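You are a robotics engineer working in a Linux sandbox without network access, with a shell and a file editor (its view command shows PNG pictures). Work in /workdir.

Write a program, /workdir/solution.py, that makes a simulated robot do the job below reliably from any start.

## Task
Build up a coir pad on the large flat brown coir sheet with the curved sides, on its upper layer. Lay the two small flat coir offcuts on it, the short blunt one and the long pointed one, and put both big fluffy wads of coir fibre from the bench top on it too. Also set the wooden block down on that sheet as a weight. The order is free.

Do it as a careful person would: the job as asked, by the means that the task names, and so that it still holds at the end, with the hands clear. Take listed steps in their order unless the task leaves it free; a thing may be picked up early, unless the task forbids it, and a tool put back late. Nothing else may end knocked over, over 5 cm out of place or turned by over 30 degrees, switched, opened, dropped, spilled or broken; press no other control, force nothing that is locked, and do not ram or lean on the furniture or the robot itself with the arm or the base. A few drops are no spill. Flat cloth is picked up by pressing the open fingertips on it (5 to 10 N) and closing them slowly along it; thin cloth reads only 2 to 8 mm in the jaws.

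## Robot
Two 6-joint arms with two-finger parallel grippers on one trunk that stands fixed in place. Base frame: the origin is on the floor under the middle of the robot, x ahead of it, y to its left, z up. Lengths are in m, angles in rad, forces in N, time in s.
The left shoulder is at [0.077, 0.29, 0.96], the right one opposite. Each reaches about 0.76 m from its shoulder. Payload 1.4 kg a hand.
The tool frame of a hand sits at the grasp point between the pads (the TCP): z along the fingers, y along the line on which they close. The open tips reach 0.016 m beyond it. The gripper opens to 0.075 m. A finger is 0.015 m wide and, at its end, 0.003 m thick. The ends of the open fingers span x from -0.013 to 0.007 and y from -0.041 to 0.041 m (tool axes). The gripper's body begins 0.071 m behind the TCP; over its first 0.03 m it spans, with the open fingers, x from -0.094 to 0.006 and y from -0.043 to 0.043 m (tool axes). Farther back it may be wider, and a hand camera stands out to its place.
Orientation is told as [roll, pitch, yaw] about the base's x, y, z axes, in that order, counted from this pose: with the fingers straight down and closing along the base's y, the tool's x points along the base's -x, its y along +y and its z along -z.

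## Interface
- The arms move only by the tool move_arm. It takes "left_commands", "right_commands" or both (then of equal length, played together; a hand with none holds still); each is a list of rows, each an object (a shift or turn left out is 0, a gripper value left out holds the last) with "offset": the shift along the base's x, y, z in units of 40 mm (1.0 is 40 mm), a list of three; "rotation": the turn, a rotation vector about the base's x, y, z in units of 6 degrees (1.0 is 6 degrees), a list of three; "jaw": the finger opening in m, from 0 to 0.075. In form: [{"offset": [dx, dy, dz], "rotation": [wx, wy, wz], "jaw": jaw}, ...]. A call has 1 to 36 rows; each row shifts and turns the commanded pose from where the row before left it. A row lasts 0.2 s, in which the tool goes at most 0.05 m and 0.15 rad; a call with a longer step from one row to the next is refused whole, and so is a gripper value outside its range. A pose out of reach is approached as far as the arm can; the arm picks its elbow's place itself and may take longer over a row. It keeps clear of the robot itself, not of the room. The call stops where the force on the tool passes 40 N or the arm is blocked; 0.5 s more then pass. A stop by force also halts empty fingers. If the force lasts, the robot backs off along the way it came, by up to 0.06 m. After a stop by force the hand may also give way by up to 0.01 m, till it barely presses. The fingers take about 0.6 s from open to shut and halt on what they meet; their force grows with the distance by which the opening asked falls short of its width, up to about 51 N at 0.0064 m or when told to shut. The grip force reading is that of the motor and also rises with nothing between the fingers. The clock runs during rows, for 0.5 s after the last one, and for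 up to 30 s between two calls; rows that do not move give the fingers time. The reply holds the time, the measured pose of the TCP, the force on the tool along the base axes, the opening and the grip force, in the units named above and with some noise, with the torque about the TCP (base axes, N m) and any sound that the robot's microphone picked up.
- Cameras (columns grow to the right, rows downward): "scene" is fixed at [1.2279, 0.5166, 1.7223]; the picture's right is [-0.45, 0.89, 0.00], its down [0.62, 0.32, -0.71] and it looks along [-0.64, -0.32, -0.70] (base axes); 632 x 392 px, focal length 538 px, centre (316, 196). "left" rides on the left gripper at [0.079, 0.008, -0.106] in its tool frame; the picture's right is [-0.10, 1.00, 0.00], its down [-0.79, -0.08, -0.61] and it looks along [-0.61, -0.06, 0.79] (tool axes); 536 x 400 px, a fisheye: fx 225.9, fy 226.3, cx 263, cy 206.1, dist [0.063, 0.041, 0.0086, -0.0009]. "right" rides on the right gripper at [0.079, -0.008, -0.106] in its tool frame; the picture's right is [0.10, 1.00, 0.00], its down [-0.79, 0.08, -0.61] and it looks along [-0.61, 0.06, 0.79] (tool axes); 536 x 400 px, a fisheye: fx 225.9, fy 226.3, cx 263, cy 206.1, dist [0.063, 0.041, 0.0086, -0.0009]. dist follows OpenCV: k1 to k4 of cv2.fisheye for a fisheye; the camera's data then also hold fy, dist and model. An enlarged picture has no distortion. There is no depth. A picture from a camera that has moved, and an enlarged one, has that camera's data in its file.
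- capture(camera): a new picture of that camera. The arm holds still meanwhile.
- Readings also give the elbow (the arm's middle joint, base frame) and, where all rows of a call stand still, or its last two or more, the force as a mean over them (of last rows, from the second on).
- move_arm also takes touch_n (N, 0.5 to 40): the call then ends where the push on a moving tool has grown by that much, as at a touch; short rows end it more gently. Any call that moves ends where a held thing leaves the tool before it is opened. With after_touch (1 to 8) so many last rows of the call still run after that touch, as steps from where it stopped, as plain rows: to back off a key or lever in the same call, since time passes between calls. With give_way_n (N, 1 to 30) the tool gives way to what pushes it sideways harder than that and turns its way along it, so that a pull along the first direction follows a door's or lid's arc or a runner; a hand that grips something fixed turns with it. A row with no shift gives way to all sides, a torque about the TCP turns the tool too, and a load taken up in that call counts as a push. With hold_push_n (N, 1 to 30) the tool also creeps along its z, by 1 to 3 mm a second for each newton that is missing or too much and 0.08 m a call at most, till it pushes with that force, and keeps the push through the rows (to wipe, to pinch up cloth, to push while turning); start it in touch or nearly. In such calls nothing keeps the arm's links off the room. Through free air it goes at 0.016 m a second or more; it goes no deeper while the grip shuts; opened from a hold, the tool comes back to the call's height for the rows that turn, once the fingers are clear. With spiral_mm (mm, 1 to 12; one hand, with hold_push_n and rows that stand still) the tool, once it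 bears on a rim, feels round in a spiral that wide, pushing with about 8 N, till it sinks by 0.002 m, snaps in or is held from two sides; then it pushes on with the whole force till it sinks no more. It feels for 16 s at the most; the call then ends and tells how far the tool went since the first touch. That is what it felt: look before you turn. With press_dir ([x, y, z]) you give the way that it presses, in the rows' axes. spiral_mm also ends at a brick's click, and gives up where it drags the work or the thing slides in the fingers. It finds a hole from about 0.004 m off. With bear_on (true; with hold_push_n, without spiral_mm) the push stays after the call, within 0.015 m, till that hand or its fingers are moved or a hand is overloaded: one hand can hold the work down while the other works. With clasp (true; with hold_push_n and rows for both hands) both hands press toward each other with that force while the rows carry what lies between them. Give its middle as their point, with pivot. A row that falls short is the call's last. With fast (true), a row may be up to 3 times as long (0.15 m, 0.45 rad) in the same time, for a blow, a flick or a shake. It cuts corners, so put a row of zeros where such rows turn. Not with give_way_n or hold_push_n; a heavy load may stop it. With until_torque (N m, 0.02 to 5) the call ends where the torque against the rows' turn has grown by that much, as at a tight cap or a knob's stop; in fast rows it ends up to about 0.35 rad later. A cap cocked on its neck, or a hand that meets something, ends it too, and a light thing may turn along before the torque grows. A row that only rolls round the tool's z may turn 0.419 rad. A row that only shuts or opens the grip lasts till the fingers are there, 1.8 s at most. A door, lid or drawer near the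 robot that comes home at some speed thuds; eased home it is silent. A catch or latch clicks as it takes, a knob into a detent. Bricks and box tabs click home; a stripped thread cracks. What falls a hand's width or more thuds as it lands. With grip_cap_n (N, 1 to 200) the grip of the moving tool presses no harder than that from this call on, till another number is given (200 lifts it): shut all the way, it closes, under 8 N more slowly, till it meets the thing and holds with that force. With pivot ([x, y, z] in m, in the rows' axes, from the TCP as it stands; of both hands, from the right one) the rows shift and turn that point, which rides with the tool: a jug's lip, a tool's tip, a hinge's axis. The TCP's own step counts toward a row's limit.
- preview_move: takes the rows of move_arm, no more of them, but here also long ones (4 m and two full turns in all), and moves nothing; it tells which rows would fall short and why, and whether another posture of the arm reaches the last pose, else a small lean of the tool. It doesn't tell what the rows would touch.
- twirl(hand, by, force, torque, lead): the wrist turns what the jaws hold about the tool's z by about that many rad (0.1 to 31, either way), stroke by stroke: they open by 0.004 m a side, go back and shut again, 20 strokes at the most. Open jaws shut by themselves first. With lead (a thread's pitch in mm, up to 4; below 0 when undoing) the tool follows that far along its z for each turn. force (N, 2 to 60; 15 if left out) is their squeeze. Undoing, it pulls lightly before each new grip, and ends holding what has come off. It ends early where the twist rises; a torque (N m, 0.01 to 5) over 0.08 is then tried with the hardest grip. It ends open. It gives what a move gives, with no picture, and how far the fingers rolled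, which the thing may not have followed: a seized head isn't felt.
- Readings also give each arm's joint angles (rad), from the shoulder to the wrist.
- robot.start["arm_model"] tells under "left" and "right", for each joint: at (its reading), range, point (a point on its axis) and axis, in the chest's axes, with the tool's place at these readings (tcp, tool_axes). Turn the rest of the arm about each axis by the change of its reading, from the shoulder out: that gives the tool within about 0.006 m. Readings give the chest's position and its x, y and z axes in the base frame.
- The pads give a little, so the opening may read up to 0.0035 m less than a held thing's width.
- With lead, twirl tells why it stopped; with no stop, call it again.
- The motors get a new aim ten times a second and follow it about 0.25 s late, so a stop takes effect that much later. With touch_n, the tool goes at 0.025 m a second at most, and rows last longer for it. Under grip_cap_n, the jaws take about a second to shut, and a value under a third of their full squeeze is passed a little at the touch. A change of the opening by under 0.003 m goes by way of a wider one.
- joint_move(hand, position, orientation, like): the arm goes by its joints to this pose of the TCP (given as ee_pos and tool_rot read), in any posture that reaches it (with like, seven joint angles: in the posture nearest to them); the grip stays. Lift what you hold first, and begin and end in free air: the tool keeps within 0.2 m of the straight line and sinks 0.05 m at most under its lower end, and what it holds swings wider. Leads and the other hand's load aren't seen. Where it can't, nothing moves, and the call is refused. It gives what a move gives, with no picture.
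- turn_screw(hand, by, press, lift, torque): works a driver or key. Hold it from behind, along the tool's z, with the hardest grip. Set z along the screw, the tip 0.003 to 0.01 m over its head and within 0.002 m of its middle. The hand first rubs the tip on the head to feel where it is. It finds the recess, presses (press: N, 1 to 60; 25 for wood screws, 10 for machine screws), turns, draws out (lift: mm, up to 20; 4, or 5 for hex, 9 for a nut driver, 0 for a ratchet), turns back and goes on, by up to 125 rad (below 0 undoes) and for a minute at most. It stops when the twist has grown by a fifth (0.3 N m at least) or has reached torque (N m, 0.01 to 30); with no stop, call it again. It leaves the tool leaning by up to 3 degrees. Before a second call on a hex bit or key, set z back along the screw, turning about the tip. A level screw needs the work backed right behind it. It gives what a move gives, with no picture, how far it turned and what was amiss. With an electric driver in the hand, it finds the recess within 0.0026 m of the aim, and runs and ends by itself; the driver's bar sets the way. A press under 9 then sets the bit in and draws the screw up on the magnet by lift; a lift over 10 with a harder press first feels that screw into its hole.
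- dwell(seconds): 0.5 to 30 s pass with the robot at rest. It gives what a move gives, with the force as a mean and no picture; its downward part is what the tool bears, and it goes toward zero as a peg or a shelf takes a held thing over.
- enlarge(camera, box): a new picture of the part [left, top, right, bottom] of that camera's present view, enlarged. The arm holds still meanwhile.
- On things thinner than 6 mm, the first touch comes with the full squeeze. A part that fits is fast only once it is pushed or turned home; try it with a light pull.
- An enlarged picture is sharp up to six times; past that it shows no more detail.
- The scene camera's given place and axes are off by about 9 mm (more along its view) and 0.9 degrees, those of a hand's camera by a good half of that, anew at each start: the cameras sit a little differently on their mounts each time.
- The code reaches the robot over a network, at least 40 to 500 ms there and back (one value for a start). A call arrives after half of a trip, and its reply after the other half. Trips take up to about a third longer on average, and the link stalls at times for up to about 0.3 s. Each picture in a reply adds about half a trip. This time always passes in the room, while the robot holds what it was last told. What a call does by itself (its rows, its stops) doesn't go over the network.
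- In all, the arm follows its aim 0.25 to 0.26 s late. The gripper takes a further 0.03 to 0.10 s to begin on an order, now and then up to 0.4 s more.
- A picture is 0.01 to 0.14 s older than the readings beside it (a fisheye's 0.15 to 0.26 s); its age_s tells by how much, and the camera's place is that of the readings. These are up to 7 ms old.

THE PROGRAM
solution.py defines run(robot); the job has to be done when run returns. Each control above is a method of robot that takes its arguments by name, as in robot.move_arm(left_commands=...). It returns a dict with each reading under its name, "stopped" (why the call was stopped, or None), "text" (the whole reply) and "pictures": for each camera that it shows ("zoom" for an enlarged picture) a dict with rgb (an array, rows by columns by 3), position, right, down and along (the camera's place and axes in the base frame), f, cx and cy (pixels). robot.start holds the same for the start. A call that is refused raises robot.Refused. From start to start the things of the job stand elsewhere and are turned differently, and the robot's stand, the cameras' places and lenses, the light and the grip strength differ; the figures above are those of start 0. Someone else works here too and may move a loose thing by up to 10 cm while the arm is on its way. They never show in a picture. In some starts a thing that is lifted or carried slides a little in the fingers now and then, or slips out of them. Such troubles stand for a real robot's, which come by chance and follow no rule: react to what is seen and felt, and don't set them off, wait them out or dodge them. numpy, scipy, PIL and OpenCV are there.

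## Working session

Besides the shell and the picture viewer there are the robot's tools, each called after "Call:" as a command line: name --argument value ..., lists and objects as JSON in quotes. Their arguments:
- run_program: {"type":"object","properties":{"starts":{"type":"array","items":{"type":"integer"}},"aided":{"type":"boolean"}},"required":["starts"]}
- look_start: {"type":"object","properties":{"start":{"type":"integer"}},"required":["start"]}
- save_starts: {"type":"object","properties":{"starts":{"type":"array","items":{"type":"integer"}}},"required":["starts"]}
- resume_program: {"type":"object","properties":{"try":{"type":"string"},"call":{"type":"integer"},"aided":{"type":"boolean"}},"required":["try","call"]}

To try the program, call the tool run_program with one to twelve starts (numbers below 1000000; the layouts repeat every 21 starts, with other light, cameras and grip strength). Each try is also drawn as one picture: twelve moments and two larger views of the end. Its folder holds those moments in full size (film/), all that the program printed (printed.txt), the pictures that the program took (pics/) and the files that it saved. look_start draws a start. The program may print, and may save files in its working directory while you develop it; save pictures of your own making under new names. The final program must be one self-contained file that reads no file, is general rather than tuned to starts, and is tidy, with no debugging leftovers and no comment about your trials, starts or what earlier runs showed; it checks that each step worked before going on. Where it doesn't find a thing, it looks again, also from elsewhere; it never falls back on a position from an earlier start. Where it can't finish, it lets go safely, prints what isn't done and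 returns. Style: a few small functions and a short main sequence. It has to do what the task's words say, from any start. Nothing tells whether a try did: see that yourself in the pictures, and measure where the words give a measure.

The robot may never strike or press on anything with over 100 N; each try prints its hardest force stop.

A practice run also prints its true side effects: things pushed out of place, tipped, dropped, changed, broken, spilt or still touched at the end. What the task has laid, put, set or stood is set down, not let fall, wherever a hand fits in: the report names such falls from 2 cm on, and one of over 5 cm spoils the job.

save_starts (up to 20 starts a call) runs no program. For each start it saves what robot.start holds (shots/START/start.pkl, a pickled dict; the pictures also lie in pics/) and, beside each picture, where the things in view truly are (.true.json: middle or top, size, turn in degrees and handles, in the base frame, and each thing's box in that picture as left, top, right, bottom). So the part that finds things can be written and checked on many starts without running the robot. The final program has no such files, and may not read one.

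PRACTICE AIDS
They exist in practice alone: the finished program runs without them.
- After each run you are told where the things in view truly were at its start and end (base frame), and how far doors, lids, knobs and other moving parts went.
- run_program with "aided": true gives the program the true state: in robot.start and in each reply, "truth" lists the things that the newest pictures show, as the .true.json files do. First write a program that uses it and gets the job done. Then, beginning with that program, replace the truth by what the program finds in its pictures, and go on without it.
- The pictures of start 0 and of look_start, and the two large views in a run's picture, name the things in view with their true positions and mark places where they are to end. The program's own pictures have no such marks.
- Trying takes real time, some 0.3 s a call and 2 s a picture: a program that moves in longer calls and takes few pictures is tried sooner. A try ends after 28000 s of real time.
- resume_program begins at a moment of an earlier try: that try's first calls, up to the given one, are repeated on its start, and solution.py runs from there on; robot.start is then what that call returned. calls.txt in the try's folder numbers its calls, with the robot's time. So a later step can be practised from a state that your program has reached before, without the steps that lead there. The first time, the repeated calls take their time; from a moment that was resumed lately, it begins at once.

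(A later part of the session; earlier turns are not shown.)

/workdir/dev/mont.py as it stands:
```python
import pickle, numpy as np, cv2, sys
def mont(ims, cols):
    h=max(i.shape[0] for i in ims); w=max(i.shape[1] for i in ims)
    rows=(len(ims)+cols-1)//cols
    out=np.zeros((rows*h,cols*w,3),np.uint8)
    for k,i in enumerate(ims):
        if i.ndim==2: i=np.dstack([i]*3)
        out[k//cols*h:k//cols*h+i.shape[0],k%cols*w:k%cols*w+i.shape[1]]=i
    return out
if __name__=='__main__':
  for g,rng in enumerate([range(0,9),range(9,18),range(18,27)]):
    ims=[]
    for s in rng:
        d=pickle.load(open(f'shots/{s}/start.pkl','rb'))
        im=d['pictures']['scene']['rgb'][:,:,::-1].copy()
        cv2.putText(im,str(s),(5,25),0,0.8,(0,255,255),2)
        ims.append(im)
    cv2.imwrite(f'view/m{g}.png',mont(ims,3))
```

View /workdir/view/m0.png

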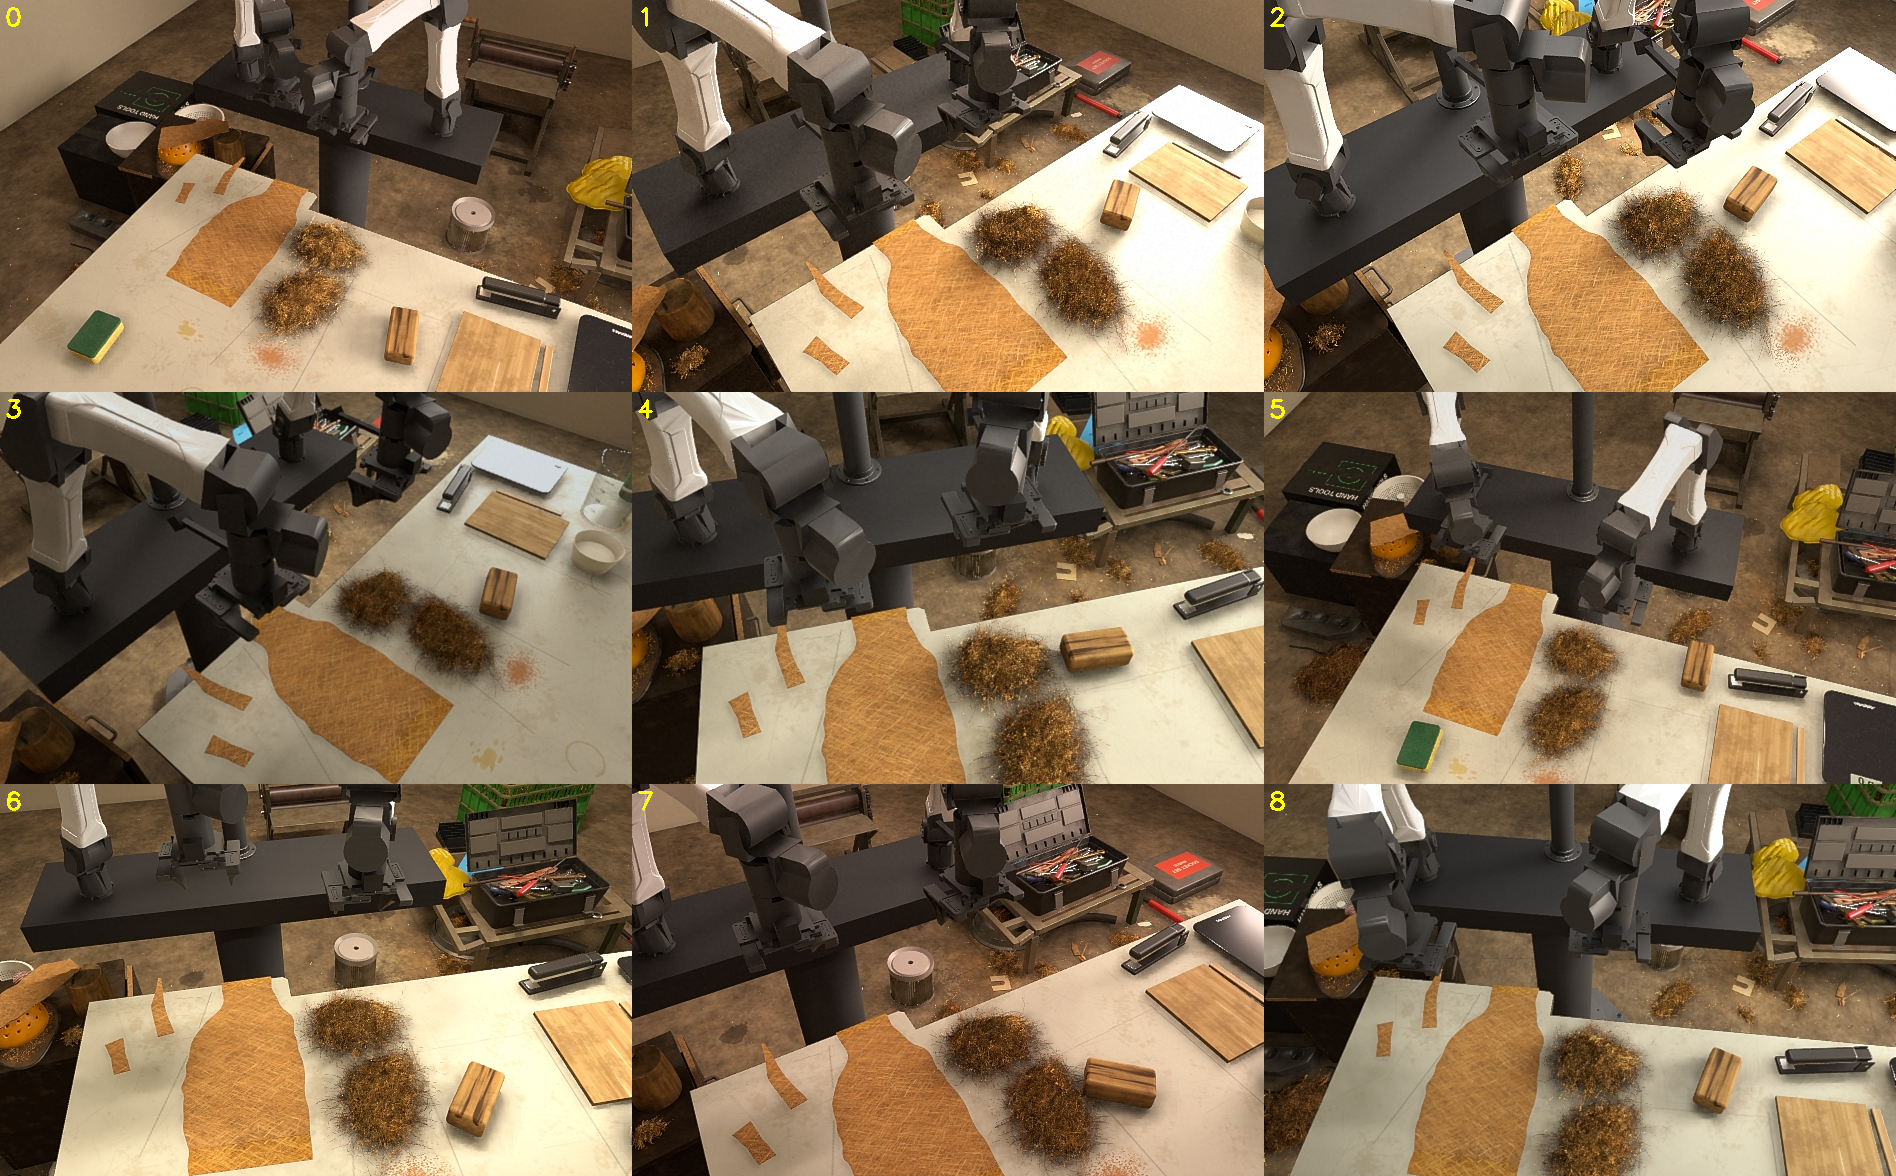

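View /workdir/view/m1.png

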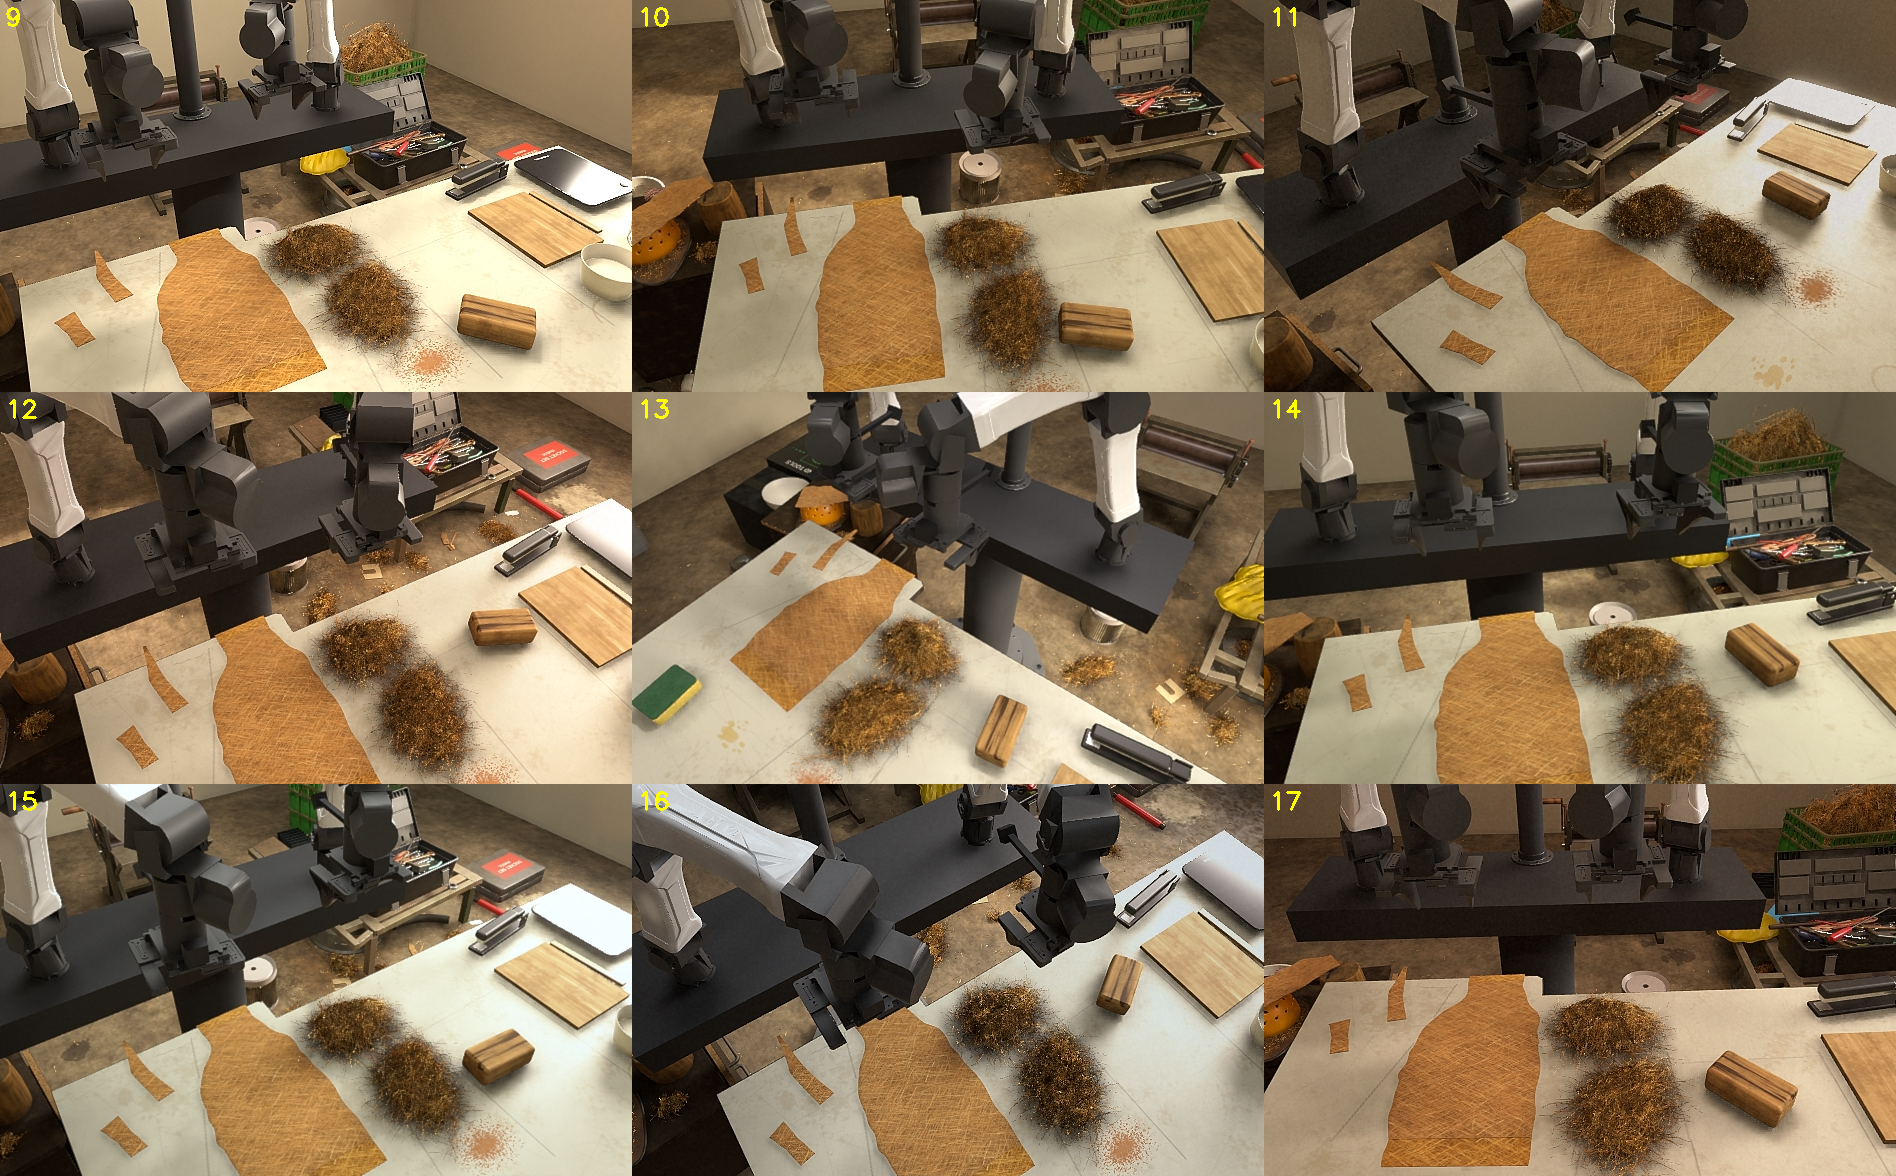

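```bash
cd /workdir; cat > dev/geo.py <<'E'
import pickle, numpy as np, cv2, json
from mont import mont
def project(p,P):
    d=np.asarray(P,float)-np.asarray(p['position'])
    x=d@np.asarray(p['right']);y=d@np.asarray(p['down']);z=d@np.asarray(p['along'])
    if p.get('model')=='fisheye':
        r=np.hypot(x,y)+1e-12; th=np.arctan2(r,z); k=p['dist']
        td=th*(1+k[0]*th**2+k[1]*th**4+k[2]*th**6+k[3]*th**8)
        return np.stack([p['cx']+p['f']*td*x/r,p['cy']+p['fy']*td*y/r],-1)
    return np.stack([p['cx']+p['f']*x/z,p['cy']+p['f']*y/z],-1)
def top(p,x0=0.1,x1=0.9,y0=-0.55,y1=0.65,res=0.002,z=0.751):
    xs=np.arange(x0,x1,res); ys=np.arange(y0,y1,res)
    X,Y=np.meshgrid(xs,ys,indexing='ij')
    uv=project(p,np.stack([X,Y,np.full_like(X,z)],-1)).astype(np.float32)
    return cv2.remap(p['rgb'],uv[...,0]-.5,uv[...,1]-.5,cv2.INTER_LINEAR)
def load(s):
    return pickle.load(open(f'/workdir/shots/{s}/start.pkl','rb')), json.load(open(f'/workdir/shots/{s}/pics/000_scene.true.json'))['things']
def loadpic(path):
    p=json.load(open(path[:-4]+'.json')); p['rgb']=cv2.imread(path)[:,:,::-1].copy()
    for k in ('position','right','down','along'): p[k]=np.array(p[k])
    return p
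if __name__=='__main__':
    ims=[]
    for s in range(18,30):
        d,t=load(s)
        im=top(d['pictures']['scene'])[:,:,::-1].copy()
        for o in t:
            for c in o.get('corners',[])+[o['centre']]:
                cv2.circle(im,(int((c[1]+.55)/.002),int((c[0]-.1)/.002)),2,(255,0,0),-1)
        cv2.putText(im,str(s),(5,25),0,0.8,(0,255,255),2)
        ims.append(im)
        print(s,[k for k in d['pictures']['scene']], d['pictures']['scene']['rgb'].shape)
    cv2.imwrite('view/t.png',mont(ims,3))
E
python3 dev/geo.py
```

```text
18 ['position', 'right', 'down', 'along', 'f', 'cx', 'cy', 'age_s', 'rgb'] (392, 632, 3)
19 ['position', 'right', 'down', 'along', 'f', 'cx', 'cy', 'age_s', 'rgb'] (392, 632, 3)
20 ['position', 'right', 'down', 'along', 'f', 'cx', 'cy', 'age_s', 'rgb'] (392, 632, 3)
21 ['position', 'right', 'down', 'along', 'f', 'cx', 'cy', 'age_s', 'rgb'] (392, 632, 3)
22 ['position', 'right', 'down', 'along', 'f', 'cx', 'cy', 'age_s', 'rgb'] (392, 632, 3)
23 ['position', 'right', 'down', 'along', 'f', 'cx', 'cy', 'age_s', 'rgb'] (392, 632, 3)
24 ['position', 'right', 'down', 'along', 'f', 'cx', 'cy', 'age_s', 'rgb'] (392, 632, 3)
25 ['position', 'right', 'down', 'along', 'f', 'cx', 'cy', 'age_s', 'rgb'] (392, 632, 3)
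26 ['position', 'right', 'down', 'along', 'f', 'cx', 'cy', 'age_s', 'rgb'] (392, 632, 3)
27 ['position', 'right', 'down', 'along', 'f', 'cx', 'cy', 'age_s', 'rgb'] (392, 632, 3)
28 ['position', 'right', 'down', 'along', 'f', 'cx', 'cy', 'age_s', 'rgb'] (392, 632, 3)
29 ['position', 'right', 'down', 'along', 'f', 'cx', 'cy', 'age_s', 'rgb'] (392, 632, 3)
```

View /workdir/view/t.png

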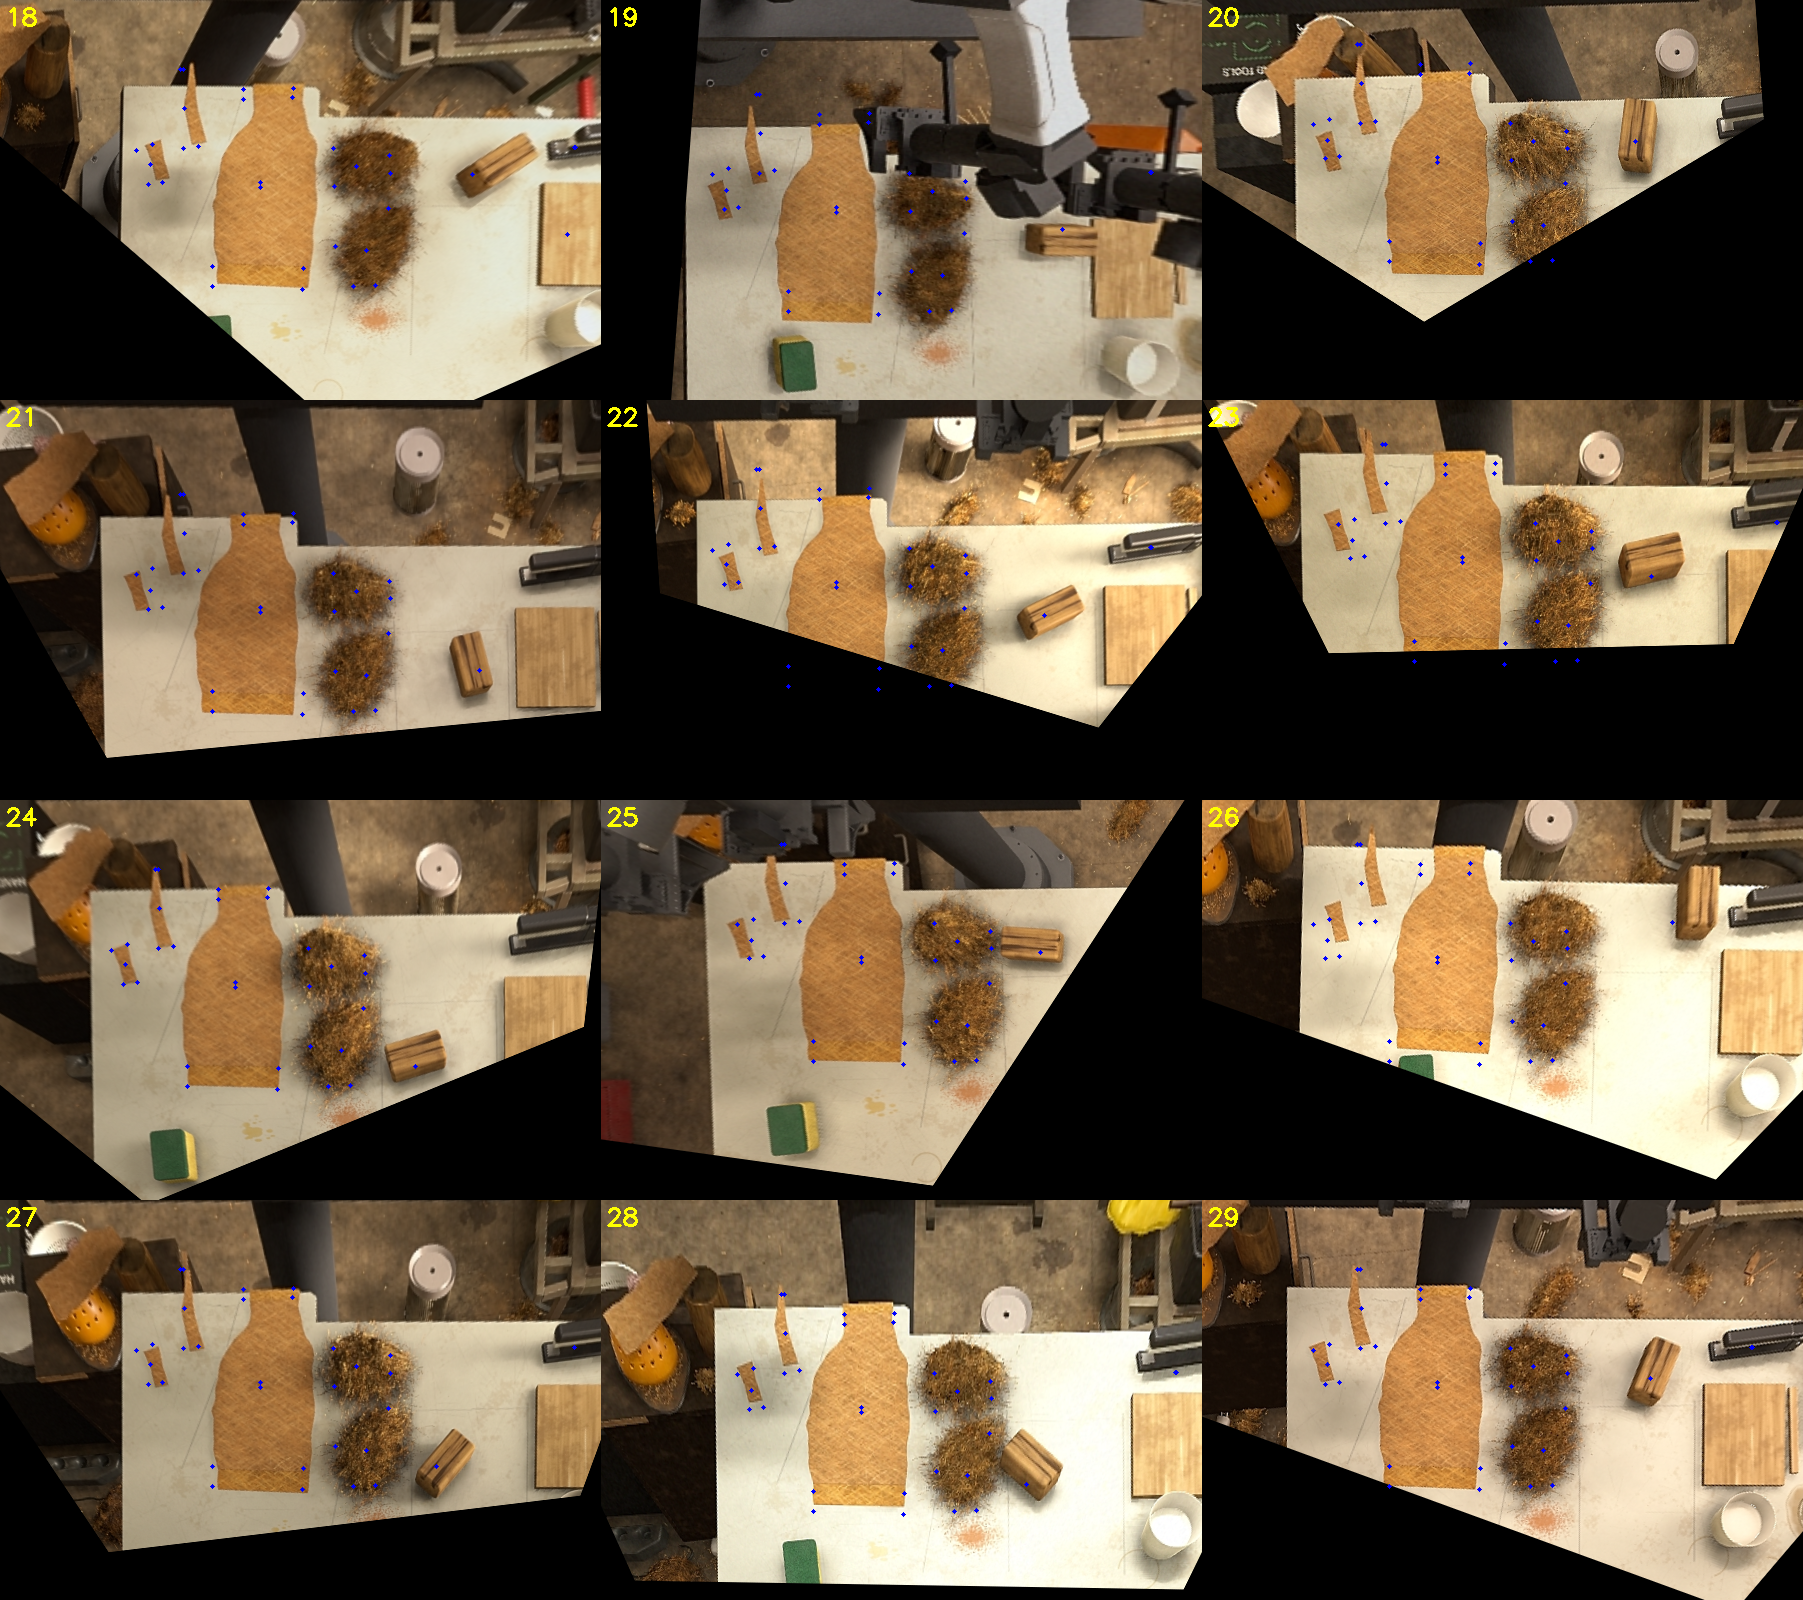

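Call:
look_start --start 17

```text
time_s: 0.0
left_ee_pos: [0.306, 0.1321, 0.9555]
left_tool_rot: [-0.009, 0.0, -0.002]
left_wrist_force: [0.3, -0.1, -0.3]
left_moment: [0.02, 0.03, 0.0]
left_finger_gap: 0.075
left_grasp_force: 0.0
left_joint angles: [0.522, 0.239, 0.0, 1.655, 1.244, 1.564, 0.52]
left_elbow: [0.1319, 0.2589, 1.2162]
right_ee_pos: [0.3127, -0.1133, 0.9554]
right_tool_rot: [0.009, 0.0, 0.002]
right_wrist_force: [-0.1, -0.2, -0.3]
right_moment: [0.02, 0.03, -0.01]
right_finger_gap: 0.075
right_grasp_force: 0.2
right_joint angles: [0.559, 0.3, 0.0, 1.576, 1.26, 1.562, 0.557]
right_elbow: [0.1429, -0.2478, 1.212]
chest position: [-0.0001, -0.0, 0.96]
chest axes: [[1.0, -0.0002, 0.0], [0.0002, 1.0, 0.0], [0.0, 0.0, 1.0]]
pictures: runs/003_start17/pics/000_scene.png, runs/003_start17/pics/000_right.png, runs/003_start17/pics/000_left.png
```

View /workdir/runs/003_start17/pics/000_scene.png

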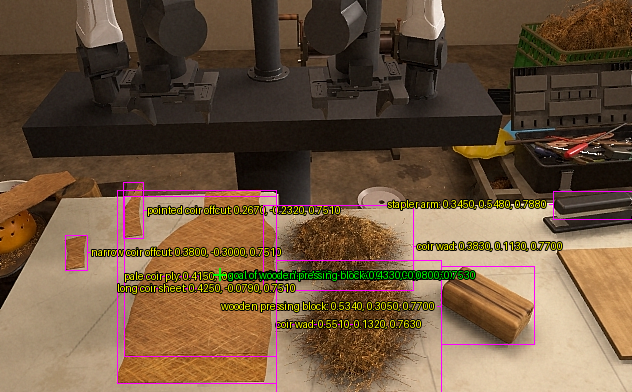

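```bash
cd /workdir; python3 - <<'E'
import sys; sys.path.insert(0,'dev')
from geo import *
ims=[]
for s in [1,2,3,11,17,19]:
    d,t=load(s)
    for c in ('right','left'):
        p=d['pictures'][c]
        im=p['rgb'][:,:,::-1].copy()
        for o in t:
            for q in o.get('corners',[])+[o['centre']]:
                u=project(p,q); cv2.circle(im,(int(u[0]),int(u[1])),2,(255,0,0),-1)
        cv2.putText(im,f'{s} {c}',(5,25),0,0.8,(0,255,255),2)
        ims.append(im)
cv2.imwrite('view/t.png',mont(ims,4))
E
```

```text
(no output)
```

View /workdir/view/t.png

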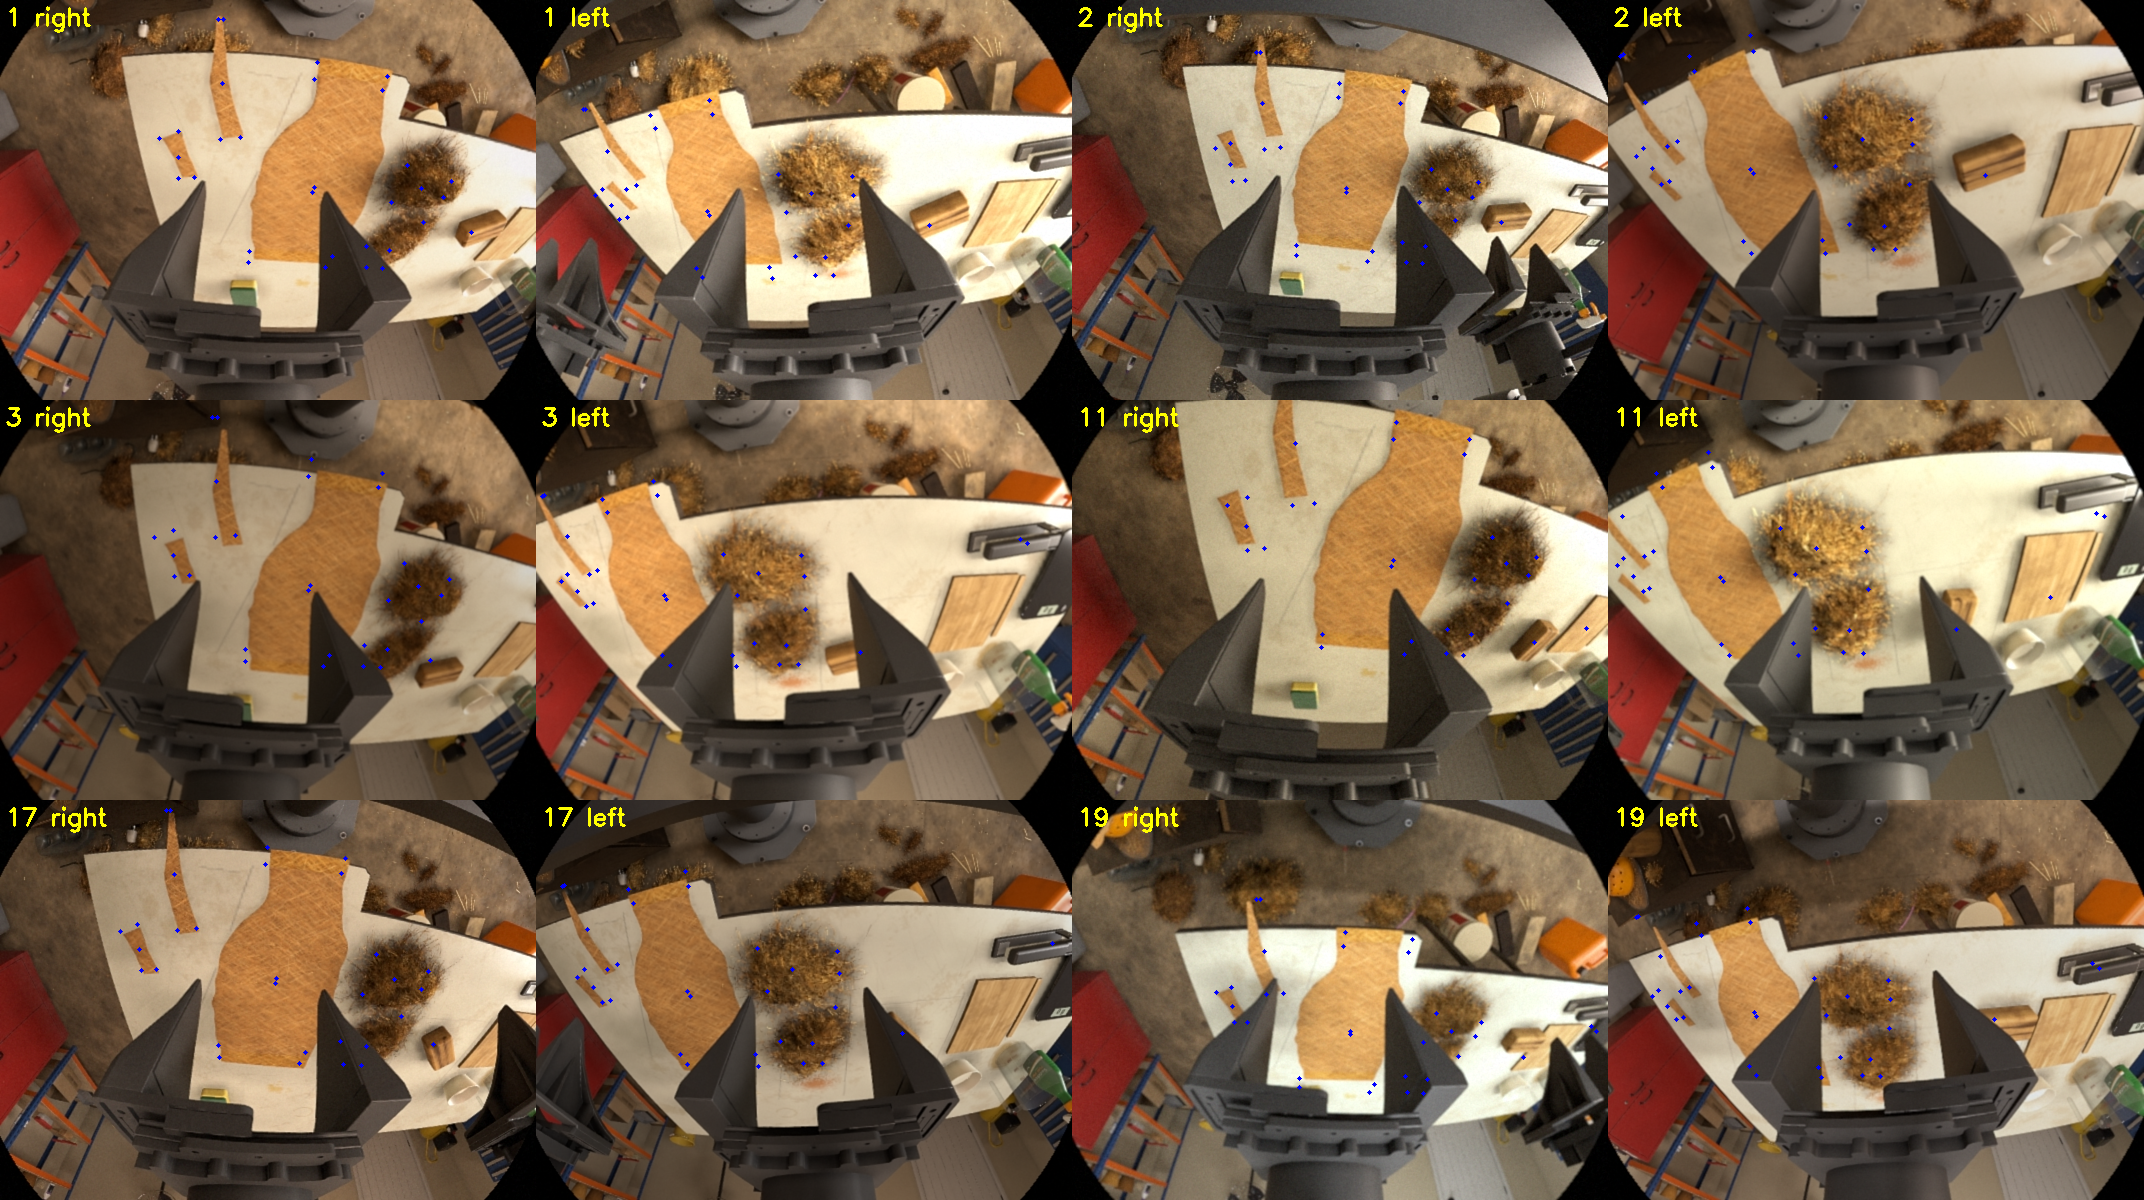

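```bash
cd /workdir; cat > solution.py <<'E'
import numpy as np, time
from scipy.spatial.transform import Rotation as Rot
class A:
    def __init__(s,robot): s.r=robot; s.last=robot.start; s.truth={}; s.note(robot.start)
    def note(s,r):
        s.last=r
        if 'truth' in r:
            t=r['truth']; t=t['things'] if isinstance(t,dict) else t
            s.things=t
    def pos(s,h): return np.array(s.last[h+'_ee_pos'])
    def rot(s,h): return Rot.from_euler('xyz',s.last[h+'_tool_rot'])
    def show(s,h,tag):
        r=s.last
        print(tag,'t',r['time_s'],r[h+'_ee_pos'],r[h+'_tool_rot'],'F',r[h+'_wrist_force'],'M',r[h+'_moment'],'gap',r[h+'_finger_gap'],r[h+'_grasp_force'],r['stopped'],list(r.get('pictures',{})))
    def rows(s,h,rows,**k):
        t=time.time()
        s.note(s.r.move_arm(**{h+'_commands':rows},**k)); s.show(h,'%.1fs'%(time.time()-t))
    def go(s,h,p,yaw=0,jaw=None,step=0.03,**k):
        d=np.array(p)-s.pos(h); w=(Rot.from_euler('z',yaw)*s.rot(h).inv()).as_rotvec()
        n=int(max(1,np.ceil(np.linalg.norm(d)/step),np.ceil(np.linalg.norm(w)/0.12)))
        row={'offset':list(d/n/0.04),'rotation':list(np.degrees(w)/n/6)}
        if jaw is not None: row['jaw']=jaw
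        print('go',np.round(p,4),yaw)
        s.rows(h,[row]*n,**k)
    def by(s,h,d,n,**k):
        print('by',d)
        s.rows(h,[{'offset':list(np.array(d)/n/0.04)}]*n,**k)
    def cap(s,c):
        s.note(s.r.capture(camera=c))
    def thing(s,n): return [o for o in s.things if n in o['name']]
def run(robot):
    a=A(robot); h='right'
    o=a.thing('narrow')[0]; ply=a.thing('ply')[0]; po=a.thing('pointed')[0]
    c=np.array(o['centre']); yaw=np.radians(17-90)
    a.go(h,c+[0,0,0.12],yaw,jaw=0.05)
    print(a.last['text']); print(a.last.keys())
    a.by(h,[0,0,0],2)
    a.by(h,[0,0,0],2)
    a.cap(h); print(a.last['text']); print(a.last.keys())
    a.go(h,c+[0,0,0.04],yaw)
    a.cap(h)
    a.by(h,[0,0,-0.04],10,touch_n=5)
    print(a.last['text'])
    a.cap(h)
    a.rows(h,[{}]*6,hold_push_n=7)
    print(a.last['text'])
    a.rows(h,[{'jaw':j} for j in np.linspace(0.046,0,12)],hold_push_n=7)
    print(a.last['text'])
    a.cap(h); print(a.thing('narrow'))
    a.by(h,[0,0,0.08],6)
    a.cap(h); a.cap('scene'); print(a.thing('narrow'))
    g=np.array(ply['centre'])
    a.go(h,g+[0,0,0.08],yaw)
    a.go(h,g+[0,0,0.04],yaw)
    a.by(h,[0,0,-0.04],10,touch_n=4)
    a.cap(h); print(a.thing('narrow'))
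    a.rows(h,[{'jaw':j} for j in np.linspace(0.005,0.05,6)])
    a.by(h,[0,0,0.08],6)
    a.cap(h); a.cap('scene'); print(a.thing('narrow'))
E
```

```text
(no output)
```

Call:
run_program --starts '[0]' --aided true

```text
start 0: the program crashed; ended at 5 s after 4 calls; force stops 0; side effects: none; picture: runs/004_start0/film.png
truly, at the start (base frame, m): narrow coir offcut middle [0.48, -0.25, 0.751], its own corners [[0.438, -0.246, 0.751], [0.45, -0.277, 0.751], [0.518, -0.253, 0.751], [0.514, -0.226, 0.751]], 100% lying open; pale coir ply middle [0.515, -0.029, 0.752], its own corners [[0.346, 0.035, 0.752], [0.349, -0.064, 0.752], [0.682, -0.126, 0.752], [0.687, 0.057, 0.752]], 100% lying open; pointed coir offcut middle [0.367, -0.182, 0.751], its own corners [[0.289, -0.184, 0.751], [0.289, -0.19, 0.751], [0.447, -0.183, 0.751], [0.442, -0.154, 0.751]], 100% lying open; coir wad middle [0.483, 0.163, 0.77]; coir wad middle [0.651, 0.182, 0.763]; wooden pressing block middle [0.641, 0.409, 0.77], turned -167.0 degrees; long coir sheet middle [0.525, -0.029, 0.751], its own corners [[0.326, 0.036, 0.751], [0.328, -0.064, 0.751], [0.722, -0.126, 0.751], [0.729, 0.054, 0.751]], 100% lying open
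truly, at the end (base frame, m): narrow coir offcut middle [0.48, -0.25, 0.751], its own corners [[0.438, -0.246, 0.751], [0.45, -0.277, 0.751], [0.518, -0.253, 0.751], [0.514, -0.226, 0.751]], 100% lying open; pale coir ply middle [0.515, -0.029, 0.752], its own corners [[0.346, 0.035, 0.752], [0.349, -0.064, 0.752], [0.682, -0.126, 0.752], [0.687, 0.057, 0.752]], 100% lying open; pointed coir offcut middle [0.367, -0.182, 0.751], its own corners [[0.289, -0.184, 0.751], [0.289, -0.19, 0.751], [0.447, -0.183, 0.751], [0.442, -0.154, 0.751]], 100% lying open; coir wad middle [0.483, 0.163, 0.77]; coir wad middle [0.651, 0.182, 0.763]; wooden pressing block middle [0.641, 0.409, 0.77], turned -167.0 degrees; long coir sheet middle [0.525, -0.029, 0.751], its own corners [[0.326, 0.036, 0.751], [0.328, -0.064, 0.751], [0.722, -0.126, 0.751], [0.729, 0.054, 0.751]], 100% lying open
go [ 0.48  -0.25   0.871] -1.2740903539558606
2.0s t 2.8 [0.4803, -0.2487, 0.8725] [-0.003, -0.002, -1.264] F [-10.5, 0.0, -0.9] M [-0.07, -0.03, 0.02] gap 0.05 0.0 None []
time_s: 2.8
left_ee_pos: [0.3051, 0.1395, 0.9551]
left_tool_rot: [0.007, -0.007, 0.002]
left_wrist_force: [-0.3, 1.0, -0.7]
left_moment: [-0.01, 0.0, -0.03]
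left_finger_gap: 0.0749
left_grasp_force: 0.0
left_joint angles: [0.511, 0.225, 0.0, 1.672, 1.243, 1.581, 0.513]
left_elbow: [0.1289, 0.2611, 1.2169]
right_ee_pos: [0.4803, -0.2487, 0.8725]
right_tool_rot: [-0.003, -0.002, -1.264]
right_wrist_force: [-10.5, 0.0, -0.9]
right_moment: [-0.07, -0.03, 0.02]
right_finger_gap: 0.05
right_grasp_force: 0.0
right_joint angles: [0.023, 0.686, 0.0, 1.328, 1.129, 1.574, 1.286]
right_elbow: [0.2471, -0.2962, 1.1638]
right joints allow a turn about the tool's z of: [0.698, -3.491]
chest position: [-0.0001, 0.0002, 0.9599]
chest axes: [[1.0, 0.0, 0.0], [0.0, 1.0, 0.0], [0.0, 0.0, 1.0]]
dict_keys(['stopped', 'text', 'time_s', 'left_ee_pos', 'left_tool_rot', 'left_wrist_force', 'left_moment', 'left_finger_gap', 'left_grasp_force', 'left_joint angles', 'left_elbow', 'right_ee_pos', 'right_tool_rot', 'right_wrist_force', 'right_moment', 'right_finger_gap', 'right_grasp_force', 'right_joint angles', 'right_elbow', "right joints allow a turn about the tool's z of", 'chest position', 'chest axes', 'truth', 'pictures'])
by [0, 0, 0]
0.5s t 3.8 [0.4806, -0.2486, 0.8726] [-0.002, -0.004, -1.266] F [-2.6, 0.0, -0.6] M [-0.02, 0.02, 0.03] gap 0.05 0.1 None []
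by [0, 0, 0]
0.6s t 4.8 [0.4807, -0.2487, 0.8726] [-0.002, -0.004, -1.266] F [-2.7, -0.2, -0.6] M [0.01, 0.02, 0.06] gap 0.05 0.1 None []
taken
dict_keys(['stopped', 'text', 'taken', 'truth', 'pictures'])
Traceback (most recent call last):
  File "solution.py", line 40, in run
    a.go(h,c+[0,0,0.04],yaw)
    ~~~~^^^^^^^^^^^^^^^^^^^^
  File "solution.py", line 19, in go
    d=np.array(p)-s.pos(h); w=(Rot.from_euler('z',yaw)*s.rot(h).inv()).as_rotvec()
                  ~~~~~^^^
  File "solution.py", line 10, in pos
    def pos(s,h): return np.array(s.last[h+'_ee_pos'])
                                  ~~~~~~^^^^^^^^^^^^^
KeyError: 'right_ee_pos'
```

```bash
cd /workdir; sed -i 's/        s.last=r$/        s.last={**s.last,**r}/' solution.py; sed -i "s/    print(a.last\['text'\])$/    print([l for l in a.last['text'].split('\\\\n') if not l.startswith(('left_','right_','chest'))])/" solution.py; sed -i "s/print(a.last\['text'\]); print(a.last.keys())/pass/" solution.py
```

```text
(no output)
```

Call:
run_program --starts '[0]' --aided true

```text
start 0: the program ran to its end; ended at 25 s after 22 calls; force stops 0; side effects: none; picture: runs/005_start0/film.png
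truly, at the start (base frame, m): narrow coir offcut middle [0.48, -0.25, 0.751], its own corners [[0.438, -0.246, 0.751], [0.45, -0.277, 0.751], [0.518, -0.253, 0.751], [0.514, -0.226, 0.751]], 100% lying open; pale coir ply middle [0.515, -0.029, 0.752], its own corners [[0.346, 0.035, 0.752], [0.349, -0.064, 0.752], [0.682, -0.126, 0.752], [0.687, 0.057, 0.752]], 100% lying open; pointed coir offcut middle [0.367, -0.182, 0.751], its own corners [[0.289, -0.184, 0.751], [0.289, -0.19, 0.751], [0.447, -0.183, 0.751], [0.442, -0.154, 0.751]], 100% lying open; coir wad middle [0.483, 0.163, 0.77]; coir wad middle [0.651, 0.182, 0.763]; wooden pressing block middle [0.641, 0.409, 0.77], turned -167.0 degrees; long coir sheet middle [0.525, -0.029, 0.751], its own corners [[0.326, 0.036, 0.751], [0.328, -0.064, 0.751], [0.722, -0.126, 0.751], [0.729, 0.054, 0.751]], 100% lying open
truly, at the end (base frame, m): narrow coir offcut middle [0.505, -0.242, 0.751], its own corners [[0.463, -0.236, 0.751], [0.474, -0.268, 0.751], [0.543, -0.246, 0.751], [0.539, -0.219, 0.751]], 100% lying open; pale coir ply middle [0.515, -0.029, 0.752], its own corners [[0.346, 0.035, 0.752], [0.349, -0.064, 0.752], [0.682, -0.126, 0.752], [0.687, 0.057, 0.752]], 100% lying open; pointed coir offcut middle [0.367, -0.182, 0.751], its own corners [[0.289, -0.184, 0.751], [0.289, -0.19, 0.751], [0.447, -0.183, 0.751], [0.442, -0.154, 0.751]], 100% lying open; coir wad middle [0.483, 0.163, 0.77]; coir wad middle [0.651, 0.182, 0.763]; wooden pressing block middle [0.641, 0.409, 0.77], turned -167.0 degrees; long coir sheet middle [0.525, -0.029, 0.751], its own corners [[0.326, 0.036, 0.751], [0.328, -0.064, 0.751], [0.722, -0.126, 0.751], [0.729, 0.054, 0.751]], 100% lying open; sponge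 middle [0.916, -0.145, 0.766]
 [0.035, 0.009, -1.272] F [-3.7, -1.2, 8.0] M [-0.01, -0.03, 0.01] gap 0.0 39.7 None []
['time_s: 14.4', "right joints allow a turn about the tool's z of: [0.698, -3.491]"]
[{'name': 'narrow coir offcut', 'centre': [0.509, -0.241, 0.751], 'corners': [[0.548, -0.244, 0.751], [0.544, -0.217, 0.751], [0.468, -0.236, 0.751], [0.479, -0.267, 0.751]], 'top_z': 0.751, 'own_corners': [[0.468, -0.236, 0.751], [0.479, -0.267, 0.751], [0.548, -0.244, 0.751], [0.544, -0.217, 0.751]], 'lies_open': 1.0}]
by [0, 0, 0.08]
1.9s t 16.3 [0.4803, -0.2508, 0.8149] [-0.002, 0.009, -1.276] F [3.3, -1.0, -2.5] M [0.08, -0.07, 0.04] gap 0.0 39.4 None []
[{'name': 'narrow coir offcut', 'centre': [0.505, -0.242, 0.751], 'corners': [[0.543, -0.246, 0.751], [0.539, -0.219, 0.751], [0.463, -0.236, 0.751], [0.474, -0.268, 0.751]], 'top_z': 0.751, 'own_corners': [[0.463, -0.236, 0.751], [0.474, -0.268, 0.751], [0.543, -0.246, 0.751], [0.539, -0.219, 0.751]], 'lies_open': 1.0}]
go [ 0.515 -0.029  0.832] -1.2740903539558606
1.3s t 18.9 [0.5186, -0.0312, 0.8387] [0.007, -0.007, -1.269] F [-0.2, -1.0, 0.8] M [0.06, 0.01, 0.11] gap 0.0 38.9 None []
go [ 0.515 -0.029  0.792] -1.2740903539558606
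0.6s t 19.9 [0.5189, -0.0276, 0.8001] [0.038, 0.0, -1.281] F [4.3, 1.5, 0.3] M [0.02, 0.01, 0.05] gap 0.0 39.1 None []
by [0, 0, -0.04]
0.5s t 20.7 [0.52, -0.0277, 0.804] [0.051, 0.003, -1.281] F [-1.9, -1.5, -0.3] M [0.05, -0.03, 0.01] gap 0.0 39.1 stopped in row 1 (right hand): the force on the tool changed by as much as was asked; the commanded pose now lies on the row's line, as far along as the tool got []
[{'name': 'narrow coir offcut', 'centre': [0.505, -0.242, 0.751], 'corners': [[0.543, -0.246, 0.751], [0.539, -0.219, 0.751], [0.463, -0.236, 0.751], [0.474, -0.268, 0.751]], 'top_z': 0.751, 'own_corners': [[0.463, -0.236, 0.751], [0.474, -0.268, 0.751], [0.543, -0.246, 0.751], [0.539, -0.219, 0.751]], 'lies_open': 1.0}]
1.0s t 23.1 [0.5198, -0.0279, 0.8037] [0.047, 0.002, -1.281] F [0.9, 0.5, -0.2] M [0.0, -0.02, 0.02] gap 0.05 0.0 None []
by [0, 0, 0.08]
1.2s t 24.9 [0.5125, -0.0322, 0.8569] [-0.002, -0.005, -1.281] F [4.9, 3.0, -1.7] M [-0.02, 0.12, 0.02] gap 0.05 0.1 None []
[{'name': 'narrow coir offcut', 'centre': [0.505, -0.242, 0.751], 'corners': [[0.543, -0.246, 0.751], [0.539, -0.219, 0.751], [0.463, -0.236, 0.751], [0.474, -0.268, 0.751]], 'top_z': 0.751, 'own_corners': [[0.463, -0.236, 0.751], [0.474, -0.268, 0.751], [0.543, -0.246, 0.751], [0.539, -0.219, 0.751]], 'lies_open': 1.0}]
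```

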